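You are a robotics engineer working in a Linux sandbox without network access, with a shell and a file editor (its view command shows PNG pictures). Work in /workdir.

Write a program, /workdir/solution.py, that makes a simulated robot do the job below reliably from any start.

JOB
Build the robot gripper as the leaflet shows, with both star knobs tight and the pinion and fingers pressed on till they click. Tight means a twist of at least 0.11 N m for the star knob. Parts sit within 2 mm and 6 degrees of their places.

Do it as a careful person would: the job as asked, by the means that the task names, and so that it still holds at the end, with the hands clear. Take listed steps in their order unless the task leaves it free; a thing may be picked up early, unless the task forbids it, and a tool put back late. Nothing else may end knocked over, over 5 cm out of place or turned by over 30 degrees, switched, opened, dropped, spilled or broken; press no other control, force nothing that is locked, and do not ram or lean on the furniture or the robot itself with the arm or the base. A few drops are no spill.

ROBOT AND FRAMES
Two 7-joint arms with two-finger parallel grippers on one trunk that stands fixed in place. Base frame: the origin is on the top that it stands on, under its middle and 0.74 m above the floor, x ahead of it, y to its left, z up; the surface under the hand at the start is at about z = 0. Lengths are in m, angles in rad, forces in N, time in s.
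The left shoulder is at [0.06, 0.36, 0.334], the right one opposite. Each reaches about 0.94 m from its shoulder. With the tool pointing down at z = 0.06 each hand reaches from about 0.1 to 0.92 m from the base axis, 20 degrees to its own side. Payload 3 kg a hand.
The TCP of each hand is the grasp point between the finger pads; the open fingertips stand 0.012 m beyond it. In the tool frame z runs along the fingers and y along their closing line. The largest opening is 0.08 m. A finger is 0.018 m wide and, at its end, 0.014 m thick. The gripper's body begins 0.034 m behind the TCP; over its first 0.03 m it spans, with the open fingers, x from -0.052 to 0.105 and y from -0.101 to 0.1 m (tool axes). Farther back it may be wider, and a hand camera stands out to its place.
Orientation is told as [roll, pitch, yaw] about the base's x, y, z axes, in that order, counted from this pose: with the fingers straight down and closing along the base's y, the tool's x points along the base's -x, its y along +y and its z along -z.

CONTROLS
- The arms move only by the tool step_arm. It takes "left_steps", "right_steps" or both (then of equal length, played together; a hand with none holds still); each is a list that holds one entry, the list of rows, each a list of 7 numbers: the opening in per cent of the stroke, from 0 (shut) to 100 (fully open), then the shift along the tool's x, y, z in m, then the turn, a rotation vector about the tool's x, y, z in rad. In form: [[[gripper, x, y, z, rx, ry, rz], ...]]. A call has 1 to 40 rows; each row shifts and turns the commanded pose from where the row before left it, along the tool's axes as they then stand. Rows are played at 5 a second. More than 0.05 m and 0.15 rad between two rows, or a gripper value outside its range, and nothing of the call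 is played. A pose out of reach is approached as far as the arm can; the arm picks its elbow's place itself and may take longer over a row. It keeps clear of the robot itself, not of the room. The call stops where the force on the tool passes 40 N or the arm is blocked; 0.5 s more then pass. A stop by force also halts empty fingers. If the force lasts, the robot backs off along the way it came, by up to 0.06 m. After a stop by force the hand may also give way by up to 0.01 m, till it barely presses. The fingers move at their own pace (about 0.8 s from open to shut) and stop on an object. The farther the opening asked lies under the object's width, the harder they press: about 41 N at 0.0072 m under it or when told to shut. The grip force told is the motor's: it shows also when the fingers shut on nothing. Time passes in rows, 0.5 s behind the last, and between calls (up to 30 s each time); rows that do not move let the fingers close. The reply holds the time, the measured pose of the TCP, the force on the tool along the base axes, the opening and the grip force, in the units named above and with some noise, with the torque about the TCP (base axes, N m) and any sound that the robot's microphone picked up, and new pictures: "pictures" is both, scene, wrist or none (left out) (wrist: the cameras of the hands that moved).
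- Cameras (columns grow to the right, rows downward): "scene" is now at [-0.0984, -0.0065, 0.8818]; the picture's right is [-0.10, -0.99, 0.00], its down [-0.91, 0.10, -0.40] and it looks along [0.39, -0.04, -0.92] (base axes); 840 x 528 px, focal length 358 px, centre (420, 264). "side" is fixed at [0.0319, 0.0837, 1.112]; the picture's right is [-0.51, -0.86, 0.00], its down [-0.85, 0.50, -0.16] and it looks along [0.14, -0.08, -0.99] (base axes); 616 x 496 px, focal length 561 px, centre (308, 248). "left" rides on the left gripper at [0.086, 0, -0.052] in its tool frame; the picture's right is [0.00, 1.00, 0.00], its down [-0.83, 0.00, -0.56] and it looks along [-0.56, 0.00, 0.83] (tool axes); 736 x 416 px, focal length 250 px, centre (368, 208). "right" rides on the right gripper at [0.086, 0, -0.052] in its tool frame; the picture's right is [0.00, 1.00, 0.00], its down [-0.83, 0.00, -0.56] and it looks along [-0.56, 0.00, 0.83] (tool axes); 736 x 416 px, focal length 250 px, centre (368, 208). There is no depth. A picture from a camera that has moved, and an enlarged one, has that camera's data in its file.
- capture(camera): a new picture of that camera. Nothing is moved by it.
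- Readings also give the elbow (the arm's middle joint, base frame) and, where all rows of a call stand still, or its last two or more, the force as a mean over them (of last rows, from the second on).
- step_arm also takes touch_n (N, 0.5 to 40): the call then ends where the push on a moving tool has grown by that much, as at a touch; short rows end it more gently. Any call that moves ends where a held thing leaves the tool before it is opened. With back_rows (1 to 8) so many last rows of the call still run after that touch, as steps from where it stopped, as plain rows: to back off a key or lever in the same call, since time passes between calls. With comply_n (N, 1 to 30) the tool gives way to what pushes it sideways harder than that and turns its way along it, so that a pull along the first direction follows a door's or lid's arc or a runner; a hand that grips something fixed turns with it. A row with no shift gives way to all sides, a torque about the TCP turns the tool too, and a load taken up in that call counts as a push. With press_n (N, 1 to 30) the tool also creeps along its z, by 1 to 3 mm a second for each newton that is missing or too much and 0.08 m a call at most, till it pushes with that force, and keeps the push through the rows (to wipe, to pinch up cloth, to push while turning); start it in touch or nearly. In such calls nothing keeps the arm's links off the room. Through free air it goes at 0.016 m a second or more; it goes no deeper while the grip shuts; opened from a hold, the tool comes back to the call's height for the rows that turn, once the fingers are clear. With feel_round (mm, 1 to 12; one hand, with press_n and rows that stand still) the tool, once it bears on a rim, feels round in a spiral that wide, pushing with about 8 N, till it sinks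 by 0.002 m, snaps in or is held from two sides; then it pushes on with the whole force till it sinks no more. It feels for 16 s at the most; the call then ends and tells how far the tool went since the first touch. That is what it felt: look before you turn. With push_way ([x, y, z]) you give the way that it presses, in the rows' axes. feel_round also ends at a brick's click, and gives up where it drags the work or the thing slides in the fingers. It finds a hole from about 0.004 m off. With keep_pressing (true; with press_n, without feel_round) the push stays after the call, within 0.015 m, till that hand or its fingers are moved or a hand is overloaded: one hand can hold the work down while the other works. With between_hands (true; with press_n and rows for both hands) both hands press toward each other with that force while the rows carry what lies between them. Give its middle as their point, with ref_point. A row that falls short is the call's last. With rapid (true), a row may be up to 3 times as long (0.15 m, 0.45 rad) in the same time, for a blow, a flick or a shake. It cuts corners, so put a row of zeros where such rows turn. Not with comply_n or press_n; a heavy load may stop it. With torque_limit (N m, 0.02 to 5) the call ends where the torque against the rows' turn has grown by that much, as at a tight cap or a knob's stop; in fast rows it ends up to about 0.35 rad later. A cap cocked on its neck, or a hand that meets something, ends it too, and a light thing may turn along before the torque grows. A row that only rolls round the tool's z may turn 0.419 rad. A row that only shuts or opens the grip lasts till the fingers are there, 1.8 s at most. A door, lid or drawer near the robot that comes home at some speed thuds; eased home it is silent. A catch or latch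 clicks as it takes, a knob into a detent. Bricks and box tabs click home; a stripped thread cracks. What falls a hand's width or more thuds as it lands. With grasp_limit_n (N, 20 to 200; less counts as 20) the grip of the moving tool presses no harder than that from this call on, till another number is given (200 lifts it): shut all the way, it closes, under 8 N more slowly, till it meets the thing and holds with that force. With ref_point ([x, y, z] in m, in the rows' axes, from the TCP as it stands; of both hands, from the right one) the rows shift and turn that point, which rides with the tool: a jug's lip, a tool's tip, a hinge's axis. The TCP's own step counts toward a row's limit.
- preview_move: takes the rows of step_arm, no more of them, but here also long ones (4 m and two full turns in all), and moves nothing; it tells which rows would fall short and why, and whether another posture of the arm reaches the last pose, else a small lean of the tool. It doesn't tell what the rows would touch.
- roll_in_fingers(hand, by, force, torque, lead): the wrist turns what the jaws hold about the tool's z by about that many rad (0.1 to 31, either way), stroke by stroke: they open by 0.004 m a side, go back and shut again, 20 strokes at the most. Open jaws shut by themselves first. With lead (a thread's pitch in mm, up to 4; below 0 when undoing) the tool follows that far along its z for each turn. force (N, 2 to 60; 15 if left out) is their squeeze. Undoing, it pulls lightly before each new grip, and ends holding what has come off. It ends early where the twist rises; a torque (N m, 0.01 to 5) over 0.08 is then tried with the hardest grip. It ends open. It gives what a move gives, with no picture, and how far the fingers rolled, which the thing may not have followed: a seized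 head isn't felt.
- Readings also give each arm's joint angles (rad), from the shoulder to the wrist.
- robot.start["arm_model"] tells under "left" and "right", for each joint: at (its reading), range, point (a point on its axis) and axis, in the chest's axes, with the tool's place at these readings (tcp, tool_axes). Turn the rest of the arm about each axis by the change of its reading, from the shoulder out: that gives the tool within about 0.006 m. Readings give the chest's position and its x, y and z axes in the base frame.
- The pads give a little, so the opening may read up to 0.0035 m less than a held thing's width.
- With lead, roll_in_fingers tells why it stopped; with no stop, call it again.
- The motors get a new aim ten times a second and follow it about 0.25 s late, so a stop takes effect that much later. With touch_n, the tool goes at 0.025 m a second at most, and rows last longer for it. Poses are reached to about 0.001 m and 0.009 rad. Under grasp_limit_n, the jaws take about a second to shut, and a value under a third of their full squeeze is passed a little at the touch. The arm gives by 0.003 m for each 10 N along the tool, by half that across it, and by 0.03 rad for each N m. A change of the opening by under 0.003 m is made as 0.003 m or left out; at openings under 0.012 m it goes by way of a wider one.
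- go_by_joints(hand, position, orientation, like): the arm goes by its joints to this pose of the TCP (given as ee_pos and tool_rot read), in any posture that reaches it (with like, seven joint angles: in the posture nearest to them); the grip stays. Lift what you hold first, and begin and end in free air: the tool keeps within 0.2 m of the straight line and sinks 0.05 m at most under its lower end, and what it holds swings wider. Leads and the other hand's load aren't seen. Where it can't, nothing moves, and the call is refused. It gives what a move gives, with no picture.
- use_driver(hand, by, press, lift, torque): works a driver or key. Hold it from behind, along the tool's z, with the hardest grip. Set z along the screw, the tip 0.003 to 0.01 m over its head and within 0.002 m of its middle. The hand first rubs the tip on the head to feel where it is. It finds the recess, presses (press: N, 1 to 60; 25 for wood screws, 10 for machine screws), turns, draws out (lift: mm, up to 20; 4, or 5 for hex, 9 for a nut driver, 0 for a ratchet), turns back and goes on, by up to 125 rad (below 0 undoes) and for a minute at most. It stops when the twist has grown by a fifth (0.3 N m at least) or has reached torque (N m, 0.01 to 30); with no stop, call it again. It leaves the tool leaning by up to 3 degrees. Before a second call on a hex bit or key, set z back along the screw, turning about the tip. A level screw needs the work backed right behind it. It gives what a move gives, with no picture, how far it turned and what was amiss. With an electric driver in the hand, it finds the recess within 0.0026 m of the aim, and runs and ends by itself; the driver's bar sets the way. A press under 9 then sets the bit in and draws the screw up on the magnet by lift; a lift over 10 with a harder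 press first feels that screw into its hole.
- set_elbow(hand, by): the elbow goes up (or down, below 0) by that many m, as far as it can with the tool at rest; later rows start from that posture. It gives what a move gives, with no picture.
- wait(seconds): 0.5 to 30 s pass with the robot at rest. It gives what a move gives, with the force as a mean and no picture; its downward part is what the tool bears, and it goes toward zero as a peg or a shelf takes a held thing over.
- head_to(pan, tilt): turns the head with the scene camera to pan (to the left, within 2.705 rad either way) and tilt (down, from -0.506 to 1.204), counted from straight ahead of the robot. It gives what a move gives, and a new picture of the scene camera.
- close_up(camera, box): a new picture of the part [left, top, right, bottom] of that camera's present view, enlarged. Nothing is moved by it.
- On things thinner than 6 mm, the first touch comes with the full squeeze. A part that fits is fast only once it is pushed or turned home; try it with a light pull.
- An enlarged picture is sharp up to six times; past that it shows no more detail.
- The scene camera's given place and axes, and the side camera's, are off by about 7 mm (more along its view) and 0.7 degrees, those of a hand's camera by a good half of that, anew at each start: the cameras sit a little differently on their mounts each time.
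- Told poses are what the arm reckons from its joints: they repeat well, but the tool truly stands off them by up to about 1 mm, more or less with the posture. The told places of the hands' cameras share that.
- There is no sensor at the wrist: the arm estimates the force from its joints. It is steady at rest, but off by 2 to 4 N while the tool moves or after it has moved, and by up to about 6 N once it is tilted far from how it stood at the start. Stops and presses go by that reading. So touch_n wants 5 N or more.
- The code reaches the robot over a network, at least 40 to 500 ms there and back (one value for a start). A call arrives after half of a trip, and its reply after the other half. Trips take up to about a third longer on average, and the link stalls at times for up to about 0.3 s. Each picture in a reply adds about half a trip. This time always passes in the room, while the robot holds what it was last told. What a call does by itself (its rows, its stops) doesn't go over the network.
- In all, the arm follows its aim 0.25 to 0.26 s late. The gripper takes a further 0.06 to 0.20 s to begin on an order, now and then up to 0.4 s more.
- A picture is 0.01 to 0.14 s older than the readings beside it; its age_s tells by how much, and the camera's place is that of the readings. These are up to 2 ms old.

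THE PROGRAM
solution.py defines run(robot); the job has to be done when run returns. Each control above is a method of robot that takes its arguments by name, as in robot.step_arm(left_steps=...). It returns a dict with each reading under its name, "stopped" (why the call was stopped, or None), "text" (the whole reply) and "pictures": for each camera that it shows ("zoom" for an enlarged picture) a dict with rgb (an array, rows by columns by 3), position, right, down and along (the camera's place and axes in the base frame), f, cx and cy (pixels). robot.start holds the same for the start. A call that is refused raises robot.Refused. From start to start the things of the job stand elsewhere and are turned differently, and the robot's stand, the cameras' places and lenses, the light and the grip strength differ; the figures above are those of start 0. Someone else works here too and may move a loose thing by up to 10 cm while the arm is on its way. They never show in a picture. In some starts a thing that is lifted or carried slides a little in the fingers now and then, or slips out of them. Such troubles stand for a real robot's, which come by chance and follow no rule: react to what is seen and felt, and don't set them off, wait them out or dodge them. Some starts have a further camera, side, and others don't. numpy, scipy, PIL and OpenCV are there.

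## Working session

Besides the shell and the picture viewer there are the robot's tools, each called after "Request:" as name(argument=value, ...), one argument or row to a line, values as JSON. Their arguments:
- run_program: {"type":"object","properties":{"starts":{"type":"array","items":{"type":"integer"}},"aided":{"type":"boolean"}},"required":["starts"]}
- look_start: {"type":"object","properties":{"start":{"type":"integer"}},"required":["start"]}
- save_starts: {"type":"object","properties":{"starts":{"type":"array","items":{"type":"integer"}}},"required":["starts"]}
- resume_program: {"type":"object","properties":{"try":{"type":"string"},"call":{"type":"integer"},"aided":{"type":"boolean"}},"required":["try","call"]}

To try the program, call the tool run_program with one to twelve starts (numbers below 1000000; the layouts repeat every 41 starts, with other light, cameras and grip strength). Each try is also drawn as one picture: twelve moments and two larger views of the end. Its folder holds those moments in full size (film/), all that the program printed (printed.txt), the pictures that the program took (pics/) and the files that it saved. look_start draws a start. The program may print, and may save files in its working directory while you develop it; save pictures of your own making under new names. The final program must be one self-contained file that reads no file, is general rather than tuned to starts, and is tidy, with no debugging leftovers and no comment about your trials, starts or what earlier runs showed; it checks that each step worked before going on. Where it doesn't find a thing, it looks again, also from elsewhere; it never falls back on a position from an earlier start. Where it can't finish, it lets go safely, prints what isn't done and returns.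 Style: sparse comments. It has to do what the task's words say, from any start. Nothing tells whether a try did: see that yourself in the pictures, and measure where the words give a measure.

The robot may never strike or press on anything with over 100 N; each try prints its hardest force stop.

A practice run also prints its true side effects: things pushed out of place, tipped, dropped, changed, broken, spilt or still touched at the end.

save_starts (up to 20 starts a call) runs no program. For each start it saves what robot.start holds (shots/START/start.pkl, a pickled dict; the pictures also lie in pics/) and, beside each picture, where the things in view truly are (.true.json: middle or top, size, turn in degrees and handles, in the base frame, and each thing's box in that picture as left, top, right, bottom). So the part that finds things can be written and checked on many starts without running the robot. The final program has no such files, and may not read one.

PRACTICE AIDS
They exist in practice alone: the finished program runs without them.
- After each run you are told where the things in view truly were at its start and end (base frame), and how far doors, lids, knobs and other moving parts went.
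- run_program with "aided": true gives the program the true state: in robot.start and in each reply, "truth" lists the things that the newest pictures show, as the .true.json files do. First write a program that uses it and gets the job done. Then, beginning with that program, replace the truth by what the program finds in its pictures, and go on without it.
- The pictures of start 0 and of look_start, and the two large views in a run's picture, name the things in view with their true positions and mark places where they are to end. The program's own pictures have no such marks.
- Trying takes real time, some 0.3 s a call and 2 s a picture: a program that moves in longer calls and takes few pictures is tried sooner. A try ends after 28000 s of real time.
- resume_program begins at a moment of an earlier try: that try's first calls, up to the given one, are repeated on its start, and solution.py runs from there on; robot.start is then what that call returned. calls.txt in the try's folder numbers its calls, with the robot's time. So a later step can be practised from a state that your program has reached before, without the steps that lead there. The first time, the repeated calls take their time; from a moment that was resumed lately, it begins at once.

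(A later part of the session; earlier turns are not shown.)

Request:
run_program(
  starts=[9,66],
  aided=true,
)

```text
start 9: the program crashed; ended at 256 s after 147 calls; force stops 0; side effects: none; picture: runs/014_start9/film.png
truly, at the start (base frame, m): gripper body middle [0.243, 0.012, 0.03], turned -79.0 degrees; servo middle [0.229, -0.132, 0.021], turned -112.0 degrees; slotted cover middle [0.375, -0.235, 0.015], turned -90.0 degrees; toothed rack middle [0.355, 0.159, 0.018], turned -17.0 degrees; spacer middle [0.373, -0.138, 0.009], turned 131.0 degrees; finger tip middle [0.431, 0.013, 0.014], turned -82.0 degrees; toothed rack middle [0.357, 0.028, 0.018], turned 163.0 degrees; spacer middle [0.167, -0.04, 0.009], turned 55.0 degrees; finger tip middle [0.127, -0.135, 0.014], turned -105.0 degrees; pinion middle [0.11, 0.116, 0.004], turned -64.0 degrees; star knob middle [0.272, 0.214, 0.007], turned -11.0 degrees; gripper finger middle [0.35, -0.086, 0.007], turned -66.0 degrees; star knob middle [0.285, -0.096, 0.007], turned -100.0 degrees; gripper finger middle [0.226, -0.246, 0.007], turned 24.0 degrees; leaflet middle [0.577, -0.082, 0.133], turned -89.0 degrees; thumb nut middle [0.25, 0.46, 0.007], turned -90.0 degrees
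truly, at the end (base frame, m): gripper body middle [0.243, 0.012, 0.03], turned -79.0 degrees; servo middle [0.241, 0.021, 0.025], turned -78.0 degrees; slotted cover middle [0.375, -0.235, 0.015], turned -90.0 degrees; toothed rack middle [0.226, 0.007, 0.048], turned -79.0 degrees; spacer middle [0.255, -0.051, 0.039], turned 145.0 degrees; finger tip middle [0.431, 0.013, 0.014], turned -82.0 degrees; toothed rack middle [0.26, 0.015, 0.048], turned 101.0 degrees; spacer middle [0.126, -0.065, 0.009], turned 66.0 degrees; finger tip middle [0.127, -0.135, 0.014], turned -105.0 degrees; pinion middle [0.243, 0.011, 0.044], turned 147.0 degrees; star knob middle [0.272, 0.214, 0.007], turned -11.0 degrees; gripper finger middle [0.35, -0.086, 0.007], turned -66.0 degrees; star knob middle [0.285, -0.096, 0.007], turned -100.0 degrees; gripper finger middle [0.226, -0.246, 0.007], turned 24.0 degrees; carton of orange filament middle [0.41, -0.526, 0.105], turned -85.0 degrees; leaflet middle [0.577, -0.082, 0.133], turned -89.0 degrees
0.17  5.09  0.93  0.73]
[101] pick rack right 0.6 [-0.35  0.7   0.01  0.    0.   -2.5 ]
[103]   low 0.56 [-0.3  -0.12  0.    0.    0.   -1.06] joint [ 0.05 -0.09 -0.25  0.    0.   -0.57] z -0.24
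[105]   width 0.0064 shut 0.59 [-0.12  0.5   0.    0.   -0.12  5.11] hold [ 0.11  0.09 -0.74  2.   -0.12  5.93]
[108]   held 0.53 [ 0.8   0.21 -1.86 -0.73 -2.1  -5.06]
[109]   body 0.54 [-1.06  0.91 -0.14  0.    0.    9.  ]
[111]   low 0.46 [ 0.31 -0.07  0.    0.    0.    1.51] joint [ 0.13 -0.08 -0.08  0.    0.    1.37] z -0.07
[112]   over off [-0.1  0.4 18.   1.3 -2.2 -4. ] F [ 2.4 -0.2  1. ] M [ 0.13  0.18 -0.02] w 0.0064
[113]   in 0 off [-0.1  0.   0.5 -0.7  4.8 -4. ] F [-0.4 -0.2  4.7] M [-0.22  0.03  0.08] w 0.0064 False
[116]   left rack 0.54 0.61 [-2.56 -0.07  2.3  -0.43 19.78  1.1 ]
[123] pick spacer left 0.86 [0.02 1.29 0.01 0.   0.   0.  ]
[125]   low 0.83 [ 0.1  -0.01  0.    0.    0.    0.  ] joint [ 0.01  0.04 -0.06  0.    0.    0.  ] z -0.05
[127]   width 0.0107 shut 0.76 [ 0.87  0.84 -0.    0.17 -0.27 -0.  ] hold [ 0.82  0.4  -0.36 -2.65  2.56  0.39]
[130]   held 0.74 [ 0.55  0.03 -1.78  0.16 -0.39 -0.  ]
[131]   body 0.43 [  1.22   0.08  -0.18   0.     0.   -12.64]
[133]   low 0.43 [ 0.25 -0.05  0.    0.    0.   -0.13] joint [ 0.1  -0.07  0.22  0.    0.   -0.13] z -0.11
[134]   over off [ 0.5 -0.4 32.4  0.3 -2.1 -2.3] F [-0.9 -1.8  0.4] M [ 0.08 -0.1   0.22] w 0.0107
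[135]   in 0 off [-0.2  0.2  0.9  0.3 -2.1 -4.3] F [-0.5 -2.4  1.9] M [ 0.19 -0.04  0.15] w 0.0107 False
[138]   left spacer 0.44 0.7 [ 0.19 -0.25  0.61  6.95  5.8   0.  ]
[141] pick spacer left 0.78 [-0.77 -0.   -0.    0.    0.    0.  ]
[143]   low 0.87 [0.05 0.02 0.   0.   0.   0.  ] joint [-0.01  0.03 -0.04  0.    0.    0.  ] z -0.05
[145]   width 0.0113 shut 0.82 [-0.23 -0.42 -0.    0.18  0.1  -0.  ] hold [-0.1  -0.42 -0.35 -3.52  1.63  0.64]
Traceback (most recent call last):
  File "solution.py", line 1137, in run
    arm, thing, S = bring(rig, "spacer", seat, body)
                    ~~~~~^^^^^^^^^^^^^^^^^^^^^^^^^^^
  File "solution.py", line 1059, in bring
    rig.travel(arm, qb)
    ~~~~~~~~~~^^^^^^^^^
  File "solution.py", line 863, in travel
    raise Trouble(f"the {arm.hand} arm was stopped on its way")
<run_path>.Trouble: the left arm was stopped on its way

start 66: the program ran to its end; ended at 465 s after 193 calls; force stops 0; side effects: none; picture: runs/014_start66/film.png
truly, at the start (base frame, m): gripper body middle [0.403, -0.102, 0.03], turned -5.0 degrees; servo middle [0.26, 0.26, 0.021], turned 31.0 degrees; slotted cover middle [0.423, -0.233, 0.015], turned -92.0 degrees; toothed rack middle [0.271, 0.112, 0.018], turned -22.0 degrees; spacer middle [0.23, 0.001, 0.009], turned -39.0 degrees; finger tip middle [0.205, -0.152, 0.014], turned -165.0 degrees; toothed rack middle [0.338, 0.028, 0.018], turned 50.0 degrees; spacer middle [0.26, -0.074, 0.009], turned 111.0 degrees; finger tip middle [0.225, -0.292, 0.014], turned -57.0 degrees; pinion middle [0.188, 0.208, 0.004], turned -87.0 degrees; star knob middle [0.384, -0.031, 0.007], turned 2.0 degrees; gripper finger middle [0.155, 0.055, 0.007], turned 86.0 degrees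; star knob middle [0.165, -0.142, 0.007], turned 10.0 degrees; gripper finger middle [0.227, -0.392, 0.007], turned -45.0 degrees; leaflet middle [0.625, -0.076, 0.133], turned -88.0 degrees; carton of orange filament middle [0.46, -0.526, 0.105], turned -85.0 degrees
truly, at the end (base frame, m): gripper body middle [0.484, -0.038, 0.03], turned -107.0 degrees; servo middle [0.488, -0.028, 0.025], turned -107.0 degrees; slotted cover middle [0.485, -0.038, 0.05], turned -107.0 degrees; toothed rack middle [0.501, -0.043, 0.048], turned 73.0 degrees; spacer middle [0.503, 0.023, 0.039], turned -154.0 degrees; finger tip middle [0.205, -0.152, 0.014], turned -165.0 degrees; toothed rack middle [0.468, -0.033, 0.048], turned -107.0 degrees; spacer middle [0.466, -0.099, 0.039], turned 33.0 degrees; finger tip middle [0.225, -0.292, 0.014], turned -57.0 degrees; pinion middle [0.485, -0.038, 0.044], turned 139.0 degrees; star knob middle [0.516, 0.041, 0.007], turned 129.0 degrees; gripper finger middle [0.155, 0.055, 0.007], turned 86.0 degrees; star knob middle [0.466, -0.099, 0.059], turned -66.0 degrees; gripper finger middle [0.227, -0.392, 0.007], turned -45.0 degrees; leaflet middle [0.629, -0.076, 0.133], turned -89.0 degrees; carton of orange filament middle [0.46, -0.526, 0.105], turned -85.0 degrees
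6] z 0.04
[138]   over off [ 0.5 -0.1 31.7  3.2  1.6 -0.5] F [ 0.  -1.4 -1.1] M [0.27 0.04 0.14] w 0.0113
[139]   in 0 off [ 0.7 -0.3 25.6  2.3  1.2 -0.5] F [ 0.4 -1.7 -0.9] M [ 0.32  0.1  -0.02] w 0.0113 True
[142]   in 1.2 off [-1.6 -0.9  1.7 -7.  -2.6 -0.5] F [-0.2  0.  -1.4] M [ 0.1   0.07 -0.12] w 0.0113 False
[145]   left spacer 0.46 0.72 [ 0.04 -0.18 -0.2  -0.7  -1.12 -0.  ]
[151] pick cover right 0.65 [-0.36 -0.6  -0.75  0.    0.   19.37]
[153]   low 0.58 [ 0.1  -0.06  0.    0.    0.   -0.82] joint [ 0.15  0.    0.17  0.    0.   -1.06] z 11.42
[155]   width 0.0558 shut 0.62 [-0.13  0.01  0.   -1.1   2.36  0.88] hold [ 0.14 -0.08 -0.18 -1.1   2.36  1.09]
[158]   held 0.66 [ 0.62 -1.29 -0.07 -4.99 -0.37  0.63]
[159]   body 0.71 [-0.75  0.77 -0.18  0.    0.    2.32]
[162]   over off [ 0.2 -0.1 20.2  2.9  4.3 -3.8] F [-0.2 -1.4  0.3] M [ 0.15  0.17 -0.04] w 0.0558
[163]   in 0 off [-0.2 -0.1  0.4  2.9  4.3 -3.8] F [-0.7 -0.2  0.8] M [ 0.08 -0.15  0.06] w 0.0558 False
[166]   left cover 0.59 0.71 [ 0.08 -0.16 -0.88  1.78  3.7  -0.25]
[172] pick knob left 0.16 [-2.22 -1.14 -0.    0.    0.    8.61]
[174]   low 0.21 [ 1.61  0.1   0.    0.    0.   15.22] joint [-0.63  0.04  1.32  0.    0.   19.43] z 1.32
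[176]   width 0.0183 shut 0.17 [ 0.52 -0.48 -0.    0.08  0.01 -6.47] hold [-0.44 -0.71  1.12 -1.92  0.02 13.11]
[179]   held 0.21 [-1.3   0.39 -0.09  0.   -0.14  9.59]
[180]   body 0.46 [ 0.79 -2.03 -0.19  0.    0.   -3.25]
[182]   low 0.38 [-0.22 -0.05  0.    0.    0.    0.14] joint [-0.09  0.03  0.13  0.    0.    0.39] z 0.53
[183]   over off [ 0.4 -0.4  8.2  1.1 -0.  -3. ] F [-0.7 -0.7  1.4] M [0.13 0.09 0.01] w 0.0183
[184]   in off [ 0.6 -0.3  5.5  3.1  2.  -3. ] F [ 0.4 -0.6  1.4] M [0.05 0.22 0.04] w 0.0187 stopped in row 10 (left hand): the force on the tool changed by as much as was asked; the commanded pose now lies on the row's line, as far along as the tool got
[184] knob set
[185]  roll off [  4.    1.1   2.8 -13.3 -10.4 863. ] F [-0.4 -1.3 -0.4] M [ 0.16  0.09 -0.12] w 0.0308 fingers rolled: 21.118 | strokes: 7
[187]  roll off [  4.2   1.4   1.3 -15.9 -11.1 498.9] F [ 0.1 -2.4 -1.8] M [ 0.31 -0.01  0.07] w 0.0296 fingers rolled: 16.057 | strokes: 6
[189]  roll off [    5.6     5.7     1.4    10.9   -15.7 -3117. ] F [-0.1 -1.7 -0.9] M [ 0.36 -0.05  0.12] w 0.0296 heard: snap | fingers rolled: 3.334 | strokes: 4 | stopped: the twist at the wrist rose to the torque asked for
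[193]   left knob 0.04 0.23 [  2.02  -0.65  -4.54   7.23   8.33 142.46]
```

```bash
cd /workdir; for r in 9 66; do echo == $r; grep -E "pick|  in|press|left |held|heard|left the tool" runs/014_start$r/log.txt | grep -v "swing\|> step_arm {'touch" | cut -c1-210; done
```

```text
== 9
[30 t63] pick servo left 0.49 [ 1.84 -0.64  0.24  0.    0.   -5.16]
[37 t71]   held 0.46 [-0.02 -1.09 -0.32 -0.23  1.96 -0.05]
[42 t80]   in 0 off [-0.   0.1  7.4  4.   2.2 -4.3] F [-0.1 -1.1 -0.3] M [ 0.07 -0.12  0.18] w 0.0194 False
[45 t83]   left servo 0.64 0.41 [ 0.37  0.67 -0.12  8.21 -0.32  0.33]
[53 t101] pick pinion right 0.77 [ 0.08 -0.31 -0.03  0.    0.   -7.06]
[61 t113]   held 0.72 [-0.34 -0.04 -0.16  0.93  0.47 -2.79]
[66 t120]   in off [ 0.1 -0.4  5.4  0.4 -0.  -4.2] F [ 0.5 -0.6  2.8] M [-0.09 -0.03  0.12] w 0.0252 stopped in row 7 (right hand): the force on the tool changed by as much as was asked; the commanded pose now 
[67 t123]   press 10 off [-0.2 -0.3  2.7 -0.4  0.5 -4.2] F [-0.3 -2.3 10.6] M [0.02 0.   0.17] w 0.0252 
[68 t125]   press 16 off [-0.1 -0.4  2.5 -1.  -0.3 -4.2] F [-1.  -1.7 15.5] M [0.03 0.03 0.17] w 0.0252 
[69 t128]       > step_arm {'press_n': 22} heard: snap
[69 t128]   press 22 off [ 0.2 -0.3 -2.  -2.7  0.8 -4.2] F [-2.6 -2.3 18.2] M [ 0.   -0.01  0.05] w 0.0252 heard: snap
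[70 t130]   press 30 off [ 0.3 -0.4 -2.4 -4.3  1.9 -3.2] F [-4.7 -6.8 32.4] M [-0.06  0.02  0.04] w 0.0252 
[73 t134]   left pinion 0.63 0.61 [  0.39  -0.84   1.3  -23.62 -35.81  -1.14]
[79 t146] pick rack left 0.6 [-0.47 -1.31 -0.03  0.    0.   -1.49]
[86 t155]   held 0.55 [1.36 0.49 0.45 0.37 0.74 0.54]
[91 t165]   in 0 off [-0.  -0.5 -0.6 -2.9  0.6  0.4] F [-0.8 -1.6  0.7] M [ 0.07 -0.11  0.24] w 0.0064 False
[94 t168]   left rack 0.61 0.59 [ 1.09 -0.22 -0.17  5.09  0.93  0.73]
[101 t182] pick rack right 0.6 [-0.35  0.7   0.01  0.    0.   -2.5 ]
[108 t191]   held 0.53 [ 0.8   0.21 -1.86 -0.73 -2.1  -5.06]
[113 t202]   in 0 off [-0.1  0.   0.5 -0.7  4.8 -4. ] F [-0.4 -0.2  4.7] M [-0.22  0.03  0.08] w 0.0064 False
[116 t205]   left rack 0.54 0.61 [-2.56 -0.07  2.3  -0.43 19.78  1.1 ]
[123 t222] pick spacer left 0.86 [0.02 1.29 0.01 0.   0.   0.  ]
[130 t230]   held 0.74 [ 0.55  0.03 -1.78  0.16 -0.39 -0.  ]
[135 t241]   in 0 off [-0.2  0.2  0.9  0.3 -2.1 -4.3] F [-0.5 -2.4  1.9] M [ 0.19 -0.04  0.15] w 0.0107 False
[138 t244]   left spacer 0.44 0.7 [ 0.19 -0.25  0.61  6.95  5.8   0.  ]
[141 t248] pick spacer left 0.78 [-0.77 -0.   -0.    0.    0.    0.  ]
[147 t256]       > go_by_joints {'hand': 'left'} stopped (left hand): the held thing left the tool; the commanded pose is now the measured one
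== 66
[30 t58] pick servo right 0.52 [-0.14 -0.54  0.24  0.    0.   13.9 ]
[37 t66]   held 0.39 [ 0.36  0.43 -0.05  0.09  0.34  1.32]
[42 t75]   in 0 off [-0.1  0.1  8.4 -2.8 -5.1 -4.2] F [-0.2  0.4  1.5] M [-0.12  0.04 -0.1 ] w 0.0195 False
[45 t78]   left servo 0.75 0.45 [  0.22  -0.06   0.38   1.02  -5.02 -11.27]
[48 t82] pick pinion right 0.82 [ 1.22  0.51 -0.19  0.    0.    2.99]
[55 t91]   held 0.26 [-0.1   1.98 -0.7  -0.13 -0.04 20.85]
[60 t98]   in off [-0.2  0.1 10.3  1.2  0.4 -2.2] F [-0.9 -1.2  0.1] M [ 0.05 -0.06  0.19] w 0.025 stopped in row 3 (right hand): the force on the tool changed by as much as was asked; the commanded pose now li
[61 t101]   press 10 off [-0.4  0.3 10.2  2.8  2.7 -1.2] F [-3.4 -0.6 10.4] M [ 0.04 -0.04  0.18] w 0.025 
[62 t103]   press 16 off [-0.6  0.3 10.1  3.1  0.7 -1.2] F [-5.1 -1.6 15.9] M [-0.02  0.    0.17] w 0.025 
[63 t106]   press 22 off [-0.6 -0.5  6.   3.1  0.7 -2.2] F [-6.2 -2.7 21.7] M [0.08 0.13 0.04] w 0.025 
[64 t108]   press 30 off [-0.8 -0.4  5.6  2.8  2.7 -2.2] F [-8.6 -4.4 30.9] M [0.03 0.18 0.02] w 0.025 
[67 t112]   left pinion 0.75 0.67 [ -0.15  -0.32   2.61 -26.52  -5.53 -30.39]
[70 t118] pick rack right 0.67 [ 0.36  0.02 -0.18  0.    0.    3.23]
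[77 t127]   held 0.68 [ 0.26  0.49  0.04 -0.1   1.46  1.26]
[82 t138]   in 0 off [-0.2  0.2  0.2 -0.  -0.2 -5. ] F [-1.  -0.9  4.9] M [ 0.05  0.3  -0.02] w 0.0066 False
[85 t141]   left rack 0.65 0.64 [-0.01  0.34 -0.06  0.83 -9.29  0.2 ]
[88 t147] pick rack right 0.62 [ 0.38 -0.25 -0.1   0.    0.   17.81]
[95 t157]   held 0.63 [-0.9  -0.38  0.35  1.32  2.95 -5.15]
[100 t167]   in 0 off [-0.1  0.3 -0.5 -1.7 -0.5 -1.6] F [-0.6 -0.4  1.7] M [ 0.06 -0.04  0.05] w 0.0066 False
[103 t170]   left rack 0.55 0.67 [-1.19 -0.    0.18  7.63  4.35  1.34]
[109 t184] pick spacer left 0.82 [-2.06  0.04  0.03  0.    0.    0.  ]
[116 t192]   held 0.75 [ 0.33  0.87 -1.08  0.22 -0.52  0.  ]
[121 t203]   in 0 off [-0.4 -0.4  1.8 -1.3  0.7  0.5] F [-1.  -1.8  2.3] M [0.25 0.03 0.  ] w 0.0109 False
[124 t205]   left spacer 0.46 0.69 [ 0.2  -0.06 -0.85  4.26 -5.31  0.  ]
[127 t210] pick spacer left 0.83 [ 1.47 -1.34 -0.02  0.    0.    0.  ]
[134 t218]   held 0.8 [-0.38 -0.63  0.1  -0.08  0.52  0.  ]
[139 t226]   in 0 off [ 0.7 -0.3 25.6  2.3  1.2 -0.5] F [ 0.4 -1.7 -0.9] M [ 0.32  0.1  -0.02] w 0.0113 True
[142 t233]   in 1.2 off [-1.6 -0.9  1.7 -7.  -2.6 -0.5] F [-0.2  0.  -1.4] M [ 0.1   0.07 -0.12] w 0.0113 False
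[145 t236]   left spacer 0.46 0.72 [ 0.04 -0.18 -0.2  -0.7  -1.12 -0.  ]
[151 t248] pick cover right 0.65 [-0.36 -0.6  -0.75  0.    0.   19.37]
[158 t257]   held 0.66 [ 0.62 -1.29 -0.07 -4.99 -0.37  0.63]
[163 t267]   in 0 off [-0.2 -0.1  0.4  2.9  4.3 -3.8] F [-0.7 -0.2  0.8] M [ 0.08 -0.15  0.06] w 0.0558 False
[166 t270]   left cover 0.59 0.71 [ 0.08 -0.16 -0.88  1.78  3.7  -0.25]
[172 t284] pick knob left 0.16 [-2.22 -1.14 -0.    0.    0.    8.61]
[179 t292]   held 0.21 [-1.3   0.39 -0.09  0.   -0.14  9.59]
[184 t302]   in off [ 0.6 -0.3  5.5  3.1  2.  -3. ] F [ 0.4 -0.6  1.4] M [0.05 0.22 0.04] w 0.0187 stopped in row 10 (left hand): the force on the tool changed by as much as was asked; the commanded pose now li
[189 t461]       > roll_in_fingers {'hand': 'left', 'by': 31, 'force': 15, 'torque': 0.15, 'lead': 0.8} heard: snap | fingers rolled: 3.334 | strokes: 4 | stopped: the twist at the wrist rose to the torque aske
[189 t461]  roll off [    5.6     5.7     1.4    10.9   -15.7 -3117. ] F [-0.1 -1.7 -0.9] M [ 0.36 -0.05  0.12] w 0.0296 heard: snap | fingers rolled: 3.334 | strokes: 4 | stopped: the twist at the wrist rose t
[193 t464]   left knob 0.04 0.23 [  2.02  -0.65  -4.54   7.23   8.33 142.46]
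```

View /workdir/runs/014_start66/film.png

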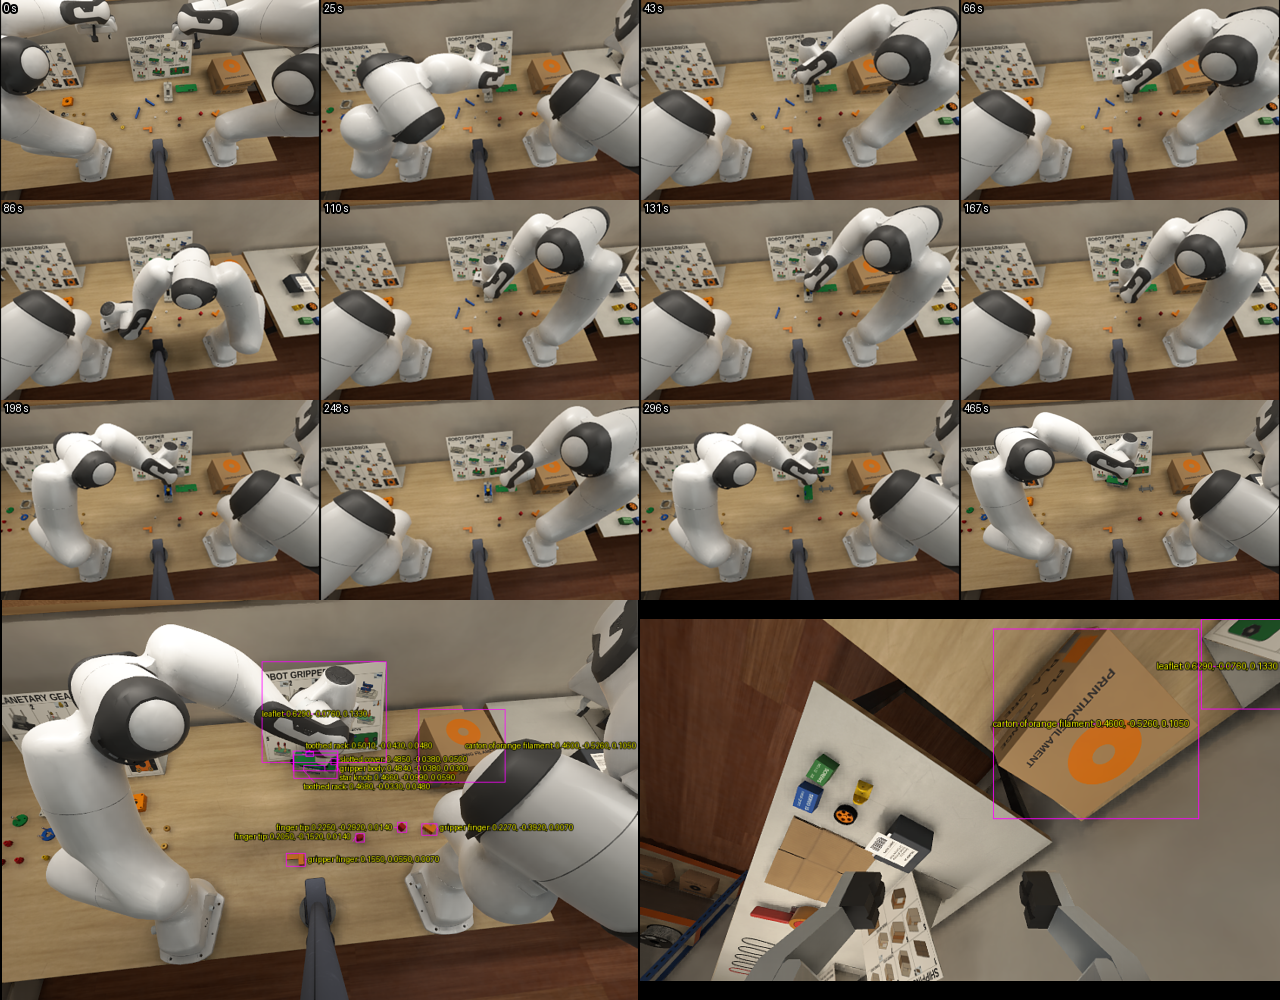

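```bash
cd /workdir; wc -l src/*.py dev/*.py; cat src/00_head.py src/10_shape.py src/15_parts.py
```

```text
   82 src/00_head.py
  120 src/10_shape.py
   97 src/15_parts.py
  169 src/20_fit.py
   56 src/30_kin.py
   38 src/35_balls.py
  133 src/40_space.py
  106 src/50_arm.py
   95 src/60_rig.py
   39 dev/base.py
   37 dev/hooks.py
   30 dev/lib.py
  156 dev/pmodels.py
   17 dev/t1.py
   13 dev/t10.py
   18 dev/t11.py
   14 dev/t12.py
   13 dev/t13.py
    7 dev/t14.py
   23 dev/t2.py
   22 dev/t3.py
   25 dev/t4.py
   23 dev/t5.py
   14 dev/t6.py
   19 dev/t7.py
   10 dev/t8.py
   15 dev/t9.py
   30 dev/tri.py
    6 dev/util.py
  175 dev/x0.py
   41 dev/x1.py
   22 dev/x2.py
 1665 total
"""Builds the robot gripper kit. Part frames and models are in mm, everything else in m."""
import itertools
import math

import cv2
import numpy as np
from scipy.sparse.csgraph import dijkstra
from scipy.spatial import ConvexHull
from scipy.spatial.distance import cdist
from scipy.spatial.transform import Rotation

MM = 0.001
PI = math.pi
UP = np.array([0.0, 0.0, 1.0])
DOWN = np.diag([-1.0, 1.0, -1.0])
HANDS = ("left", "right")


# ---------------------------------------------------------------- poses

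def pose(p=(0, 0, 0), R=None):
    T = np.eye(4)
    T[:3, 3] = p
    if R is not None:
        T[:3, :3] = R
    return T


def turn(v):
    return cv2.Rodrigues(np.array(v, float))[0]


def rotvec(R):
    return Rotation.from_matrix(R).as_rotvec()


def rz(a):
    return turn((0, 0, a))


def at(x=0.0, y=0.0, z=0.0, yaw=0.0):
    return pose(np.array([x, y, z]) * MM, rz(yaw))


def inv(T):
    return pose(-T[:3, :3].T @ T[:3, 3], T[:3, :3].T)


def put(T, P):
    return np.asarray(P) @ T[:3, :3].T + T[:3, 3]


def nudge(T, d):
    """Shifts and turns T along its own axes."""
    return T @ pose(d[:3], turn(d[3:]))


def offset(A, B):
    """The nudge that takes A to B."""
    D = inv(A) @ B
    return np.r_[D[:3, 3], rotvec(D[:3, :3])]


def lifted(T, h):
    return pose(UP * h) @ T


def heading(T):
    return math.atan2(T[1, 0], T[0, 0])


def wrap(a, period=2 * PI):
    return (a + period / 2) % period - period / 2


def unit(v):
    return v / np.maximum(np.linalg.norm(v, axis=-1, keepdims=True), 1e-12)


def dist(a, b=0.0):
    return float(np.linalg.norm(np.asarray(a) - b))


# ---------------------------------------------------------------- part models

def rect(x0, x1, y0, y1, z, r=0.0, n=4):
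    if not r:
        return np.array([[x1, y1, z], [x0, y1, z], [x0, y0, z], [x1, y0, z]], float)
    hubs = rect(x0 + r, x1 - r, y0 + r, y1 - r, z)
    arcs = [(k + np.linspace(0, 1, n + 1)) * PI / 2 for k in range(4)]
    return np.vstack([c + r * np.c_[np.cos(a), np.sin(a), 0 * a] for c, a in zip(hubs, arcs)])


def block(x0, x1, y0, y1, z0, z1, bevel=0.0, r=0.0):
    """Rings of a box whose top edge is bevelled inward (outward below 0, as at a hole's mouth)."""
    rings = [rect(x0, x1, y0, y1, z0, r), rect(x0, x1, y0, y1, z1 - abs(bevel), r)]
    if bevel:
        rings.append(rect(x0 + bevel, x1 - bevel, y0 + bevel, y1 - bevel, z1, r and max(r - bevel, 0.3)))
    return rings


def lathe(x, y, profile, n=32):
    a = np.arange(n) * 2 * PI / n
    return [np.c_[x + r * np.cos(a), y + r * np.sin(a), z + 0 * a] for r, z in profile]


def planes(points):
    return np.unique(np.round(ConvexHull(points).equations, 7), axis=0)


def span(hull, P, D):
    """Where the rays P + t D enter and leave a convex hull."""
    gap = P @ hull[:, :3].T + hull[:, 3]
    rate = D @ hull[:, :3].T
    rate[np.abs(rate) < 1e-9] = 1e-9
    t = -gap / rate
    return np.where(rate < 0, t, -np.inf).max(1), np.where(rate > 0, t, np.inf).min(1)


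class Shape:
    """A part as lofted solids and holes, with sample points along its edges."""

    def __init__(self, spacing=1.0):
        self.spacing, self.solids, self.holes, self.rows = spacing * MM, [], [], []

    def add(self, rings, hole=False, solid=True, mute=(), ribs=True, frame=None):
        V = np.array(rings) * MM
        W = np.roll(V, -1, 1)
        side = unit(np.cross(W[:-1] - V[:-1] + W[1:] - V[1:], V[1:] - V[:-1] + W[1:] - W[:-1]))
        cap = np.broadcast_to(UP, V[:1].shape)
        faces = np.concatenate([-cap, -side if hole else side, cap])
        edges = [(V[k], W[k], faces[k], faces[k + 1]) for k in range(len(V)) if k not in mute]
        if ribs:
            edges += [(V[k - 1], V[k], np.roll(faces[k], 1, 0), faces[k]) for k in range(1, len(V))]
        F = np.eye(4) if frame is None else frame
        corners = put(F, V.reshape(-1, 3))
        if hole:
            self.holes.append(planes(corners))
        elif solid:
            self.solids.append((corners, planes(corners)))
        for group in edges:
            for a, b, n1, n2 in zip(*group):
                n = self.count(dist(a, b))
                for t in (np.arange(n) + 0.5) / n:
                    self.rows.append(np.r_[put(F, a + t * (b - a)), F[:3, :3] @ unit(b - a), F[:3, :3] @ n1,
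                                           F[:3, :3] @ n2, dist(a, b) / n / MM, len(self.holes) * hole])
        return self

    def count(self, length):
        return max(1, round(length / self.spacing))

    def done(self):
        A = self.rows = np.array(self.rows)
        self.P, self.tangent, self.n1, self.n2 = A[:, 0:3], A[:, 3:6], A[:, 6:9], A[:, 9:12]
        self.length, self.hole = A[:, 12], A[:, 13]
        self.crease = (self.n1 * self.n2).sum(1) < 0.85
        self.corners = np.vstack([c for c, _ in self.solids])
        self.low, self.high = self.corners.min(0), self.corners.max(0)
        self.middle = (self.low + self.high) / 2
        self.radius = dist(self.high, self.low) / 2
        return self

    def hides(self, P, eye):
        D = unit(eye - P)
        hidden = np.zeros(len(P), bool)
        for corners, hull in self.solids:
            hub = corners.mean(0)
            near = np.linalg.norm(np.cross(hub - P, D), axis=1) < np.linalg.norm(corners - hub, axis=1).max()
            near &= ~hidden
            enter, leave = span(hull + [0, 0, 0, 0.03 * MM], P[near], D[near])
            hidden[near] = leave > np.maximum(enter, 0.05 * MM)
        return hidden

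    def outline(self, T, eye, others=()):
        """Indices of the samples that can be seen from eye."""
        e = put(inv(T), eye)
        f1, f2 = ((e - self.P) * self.n1).sum(1) > 0, ((e - self.P) * self.n2).sum(1) > 0
        idx = np.flatnonzero((f1 ^ f2) | (self.crease & f1 & f2))
        P = self.P[idx]
        for k, hull in enumerate(self.holes):
            inside = self.hole[idx] == k + 1
            D = unit(e - P[inside])
            P[inside] += D * np.clip(span(hull - [0, 0, 0, 0.01 * MM], P[inside], D)[1], 0, 0.05)[:, None]
        seen = ~self.hides(P, e)
        for shape, S in others:
            seen[seen] = ~shape.hides(put(inv(S) @ T, P[seen]), put(inv(S), eye))
        return idx[seen]


def merged(members):
    """One shape from several (shape, frame)."""
    whole = Shape()
    for shape, T in members:
        rows = shape.rows.copy()
        rows[:, :12] = (rows[:, :12].reshape(-1, 3) @ T[:3, :3].T).reshape(-1, 12)
        rows[:, :3] += T[:3, 3]
        rows[:, 13] += (shape.hole > 0) * len(whole.holes)
        whole.rows += list(rows)
        whole.solids += [(put(T, corners), hull @ inv(T)) for corners, hull in shape.solids]
        whole.holes += [hull @ inv(T) for hull in shape.holes]
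    return whole.done()


def body_shape():
    s = Shape(1.5).add(block(-74, 74, -28, 28, 1.3, 30, r=7))
    s.add(block(-30.3, 10.3, -10.3, 10.3, 3.6, 30, -1.2), hole=True)
    s.add(block(-48.4, -38.9, -10.3, 10.3, 30, 35, 1.2)).add(block(21.9, 48.4, -10.3, 10.3, 30, 35, 1.2))
    for F in (at(), at(yaw=PI)):
        s.add(block(-52, 52, 24.27, 28, 30, 37, 1.2), frame=F).add(block(48.3, 52, -24.3, 24.3, 30, 37, 1.2), frame=F)
        s.add(lathe(64, 0, [(2.5, 30), (2.5, 58.5), (1.5, 60)], 16), frame=F, mute=(1, 2))
    return s.done()


def servo_shape():
    s = Shape().add(block(-20, 20, -10, 10, 0.6, 33.1, 0.6, 1.5)).add(block(-27, 27, -9, 9, 26, 28, r=2.2))
    s.add(lathe(10, 0, [(6.1, 33), (6.1, 33.9)]), mute=(0,))
    s.add(lathe(10, 0, [(3, 34), (3, 40), (2.12, 40.9)], 24), mute=(0,))
    s.add(block(-20.1, 20.1, -10.1, 10.1, 11.6, 24.7, r=1.5), solid=False, ribs=False)
    for x, y in itertools.product((-24.05, 24.05), (-5, 5)):
        s.add(lathe(x, y, [(1.92, 28), (1.92, 28.05)], 16), solid=False, mute=(0,), ribs=False)
    return s.done()


def pinion_shape():
    def tooth(root, waist, tip, z):
        half = np.array([[13.3, tip, z], [11.65, waist, z], [10.1, root, z]])
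        return np.vstack([half, half[::-1] * [1, -1, 1]])

    s = Shape().add(lathe(0, 0, [(10.1, 0), (10.1, 8)]), mute=(0,), ribs=False)
    s.add(lathe(0, 0, [(3.06, 0), (3.06, 8)]), hole=True, mute=(0,), ribs=False)
    for k in range(16):
        s.add([tooth(1.19, 1.14, 0.35, 0), tooth(1.19, 1.14, 0.35, 6.4), tooth(0.39, 0.39, 0.15, 8)],
              frame=at(yaw=k * PI / 8), mute=(1,))
    return s.done()


def rack_shape():
    def tooth(root, tip, z):
        return np.array([[tip, 8.25, z], [-tip, 8.25, z], [-root, 5.1, z], [root, 5.1, z]])

    s = Shape().add(block(-36, 36, -5.1, 5.1, 0.5, 17)).add(block(24, 36, -3.5, 3.5, 17, 23.9))
    s.add(block(25.5, 34.5, -3.5, 3.5, 23.9, 35.9, 1.1))
    for k in range(14):
        s.add([tooth(1.9, 0.44, 0.5), tooth(1.9, 0.44, 15.6), tooth(0.66, 0.1, 17.2)],
              frame=at((k - 6.5) * 1.5 * PI), mute=(1,))
    return s.done()


def spacer_shape():
    s = Shape().add(lathe(0, 0, [(6, 0.45), (6, 17.7), (5.7, 18)], 48), mute=(1,))
    return s.add(lathe(0, 0, [(2.85, 0), (2.85, 17.16), (3.69, 18)]), hole=True, mute=(0,), ribs=False).done()


def cover_shape():
    s = Shape(1.5).add(block(-74, 74, -28, 28, 0.05, 5, r=7))
    for F in (at(), at(yaw=PI)):
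        s.add(lathe(64, 0, [(2.84, 0), (2.84, 4.2), (3.65, 5)], 24), hole=True, ribs=False, mute=(0,), frame=F)
        s.add(block(10.5, 49.6, -23, -15.1, 0, 5, -0.84), hole=True, mute=(0,), frame=F)
    return s.done()


def knob_shape():
    def star(valley, flank, spread, peak, z):
        a = (np.arange(6)[:, None] * PI / 3 + [-PI / 6, -spread, 0, spread]).ravel()
        r = np.tile([valley, flank, peak, flank], 6)
        return np.c_[r * np.cos(a), r * np.sin(a), z + 0 * a]

    s = Shape().add([star(8.48, 9.23, 0.315, 10.49, 4.2), star(8.48, 9.23, 0.315, 10.49, 12.4),
                     star(8.3, 9.43, 0.258, 9.83, 13)], solid=False, mute=(1,))
    s.add(lathe(0, 0, [(8.2, 4.2), (8.2, 12.95)], 12), mute=(0, 1), ribs=False)
    s.add(lathe(0, 0, [(6, 0), (6, 4.2)], 12), mute=(0, 1), ribs=False)
    return s.add(lathe(0, 0, [(2.8, 0), (2.8, 12.43), (3.37, 13)]), hole=True, mute=(0,), ribs=False).done()


def finger_shape():
    s = Shape().add(block(-8.5, 8.5, -8, 26.5, 0, 16, 0.8)).add(block(-4, 4, -7, 7, 16, 56, 1.4))
    socket = pose((0, 19 * MM, 0), turn((0, PI, 0)))
    return s.add(block(-4.62, 4.62, -3.63, 3.63, -12, 0, -1.04), hole=True, frame=socket).done()


def tip_shape():
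    return Shape().add(block(-7.33, 7.33, -10.3, 10.3, 0, 28, 1.45, 2.6)).done()


SHAPES = {"body": body_shape(), "servo": servo_shape(), "pinion": pinion_shape(), "rack": rack_shape(),
          "spacer": spacer_shape(), "cover": cover_shape(), "knob": knob_shape(), "finger": finger_shape(),
          "tip": tip_shape()}

JAW = (Shape(3).add([rect(-9.3, 9.3, 0.2, 16, -4.5), rect(-9.3, 9.3, 0.2, 14.5, 12.3)])
       .add([rect(-10, 10, 10, 29, -40), rect(-10, 10, 14, 28, -20), rect(-9.3, 9.3, 8, 16, -4.5)]).done())
BULK = {"body": [(-74, 74, -28, 28, 0, 37), (61.5, 66.5, -2.5, 2.5, 37, 60), (-66.5, -61.5, -2.5, 2.5, 37, 60)],
        "servo": [(-27, 27, -10, 10, 0, 34), (7, 13, -3, 3, 34, 41)],
        "pinion": [(-12.5, 12.5, -12.5, 12.5, 0, 8)],
        "rack": [(-36, 36, -5.1, 8.3, 0, 17), (24, 36, -3.5, 3.5, 17, 36)],
        "spacer": [(-6, 6, -6, 6, 0, 18)],
        "cover": [(-74, 74, -28, 28, 0, 5)],
        "knob": [(-10, 10, -10, 10, 0, 13)],
        "finger": [(-8.5, 8.5, -8, 26.5, 0, 16), (-4, 4, -7, 7, 16, 56)],
        "tip": [(-7.4, 7.4, -10.3, 10.3, 0, 28)]}
```

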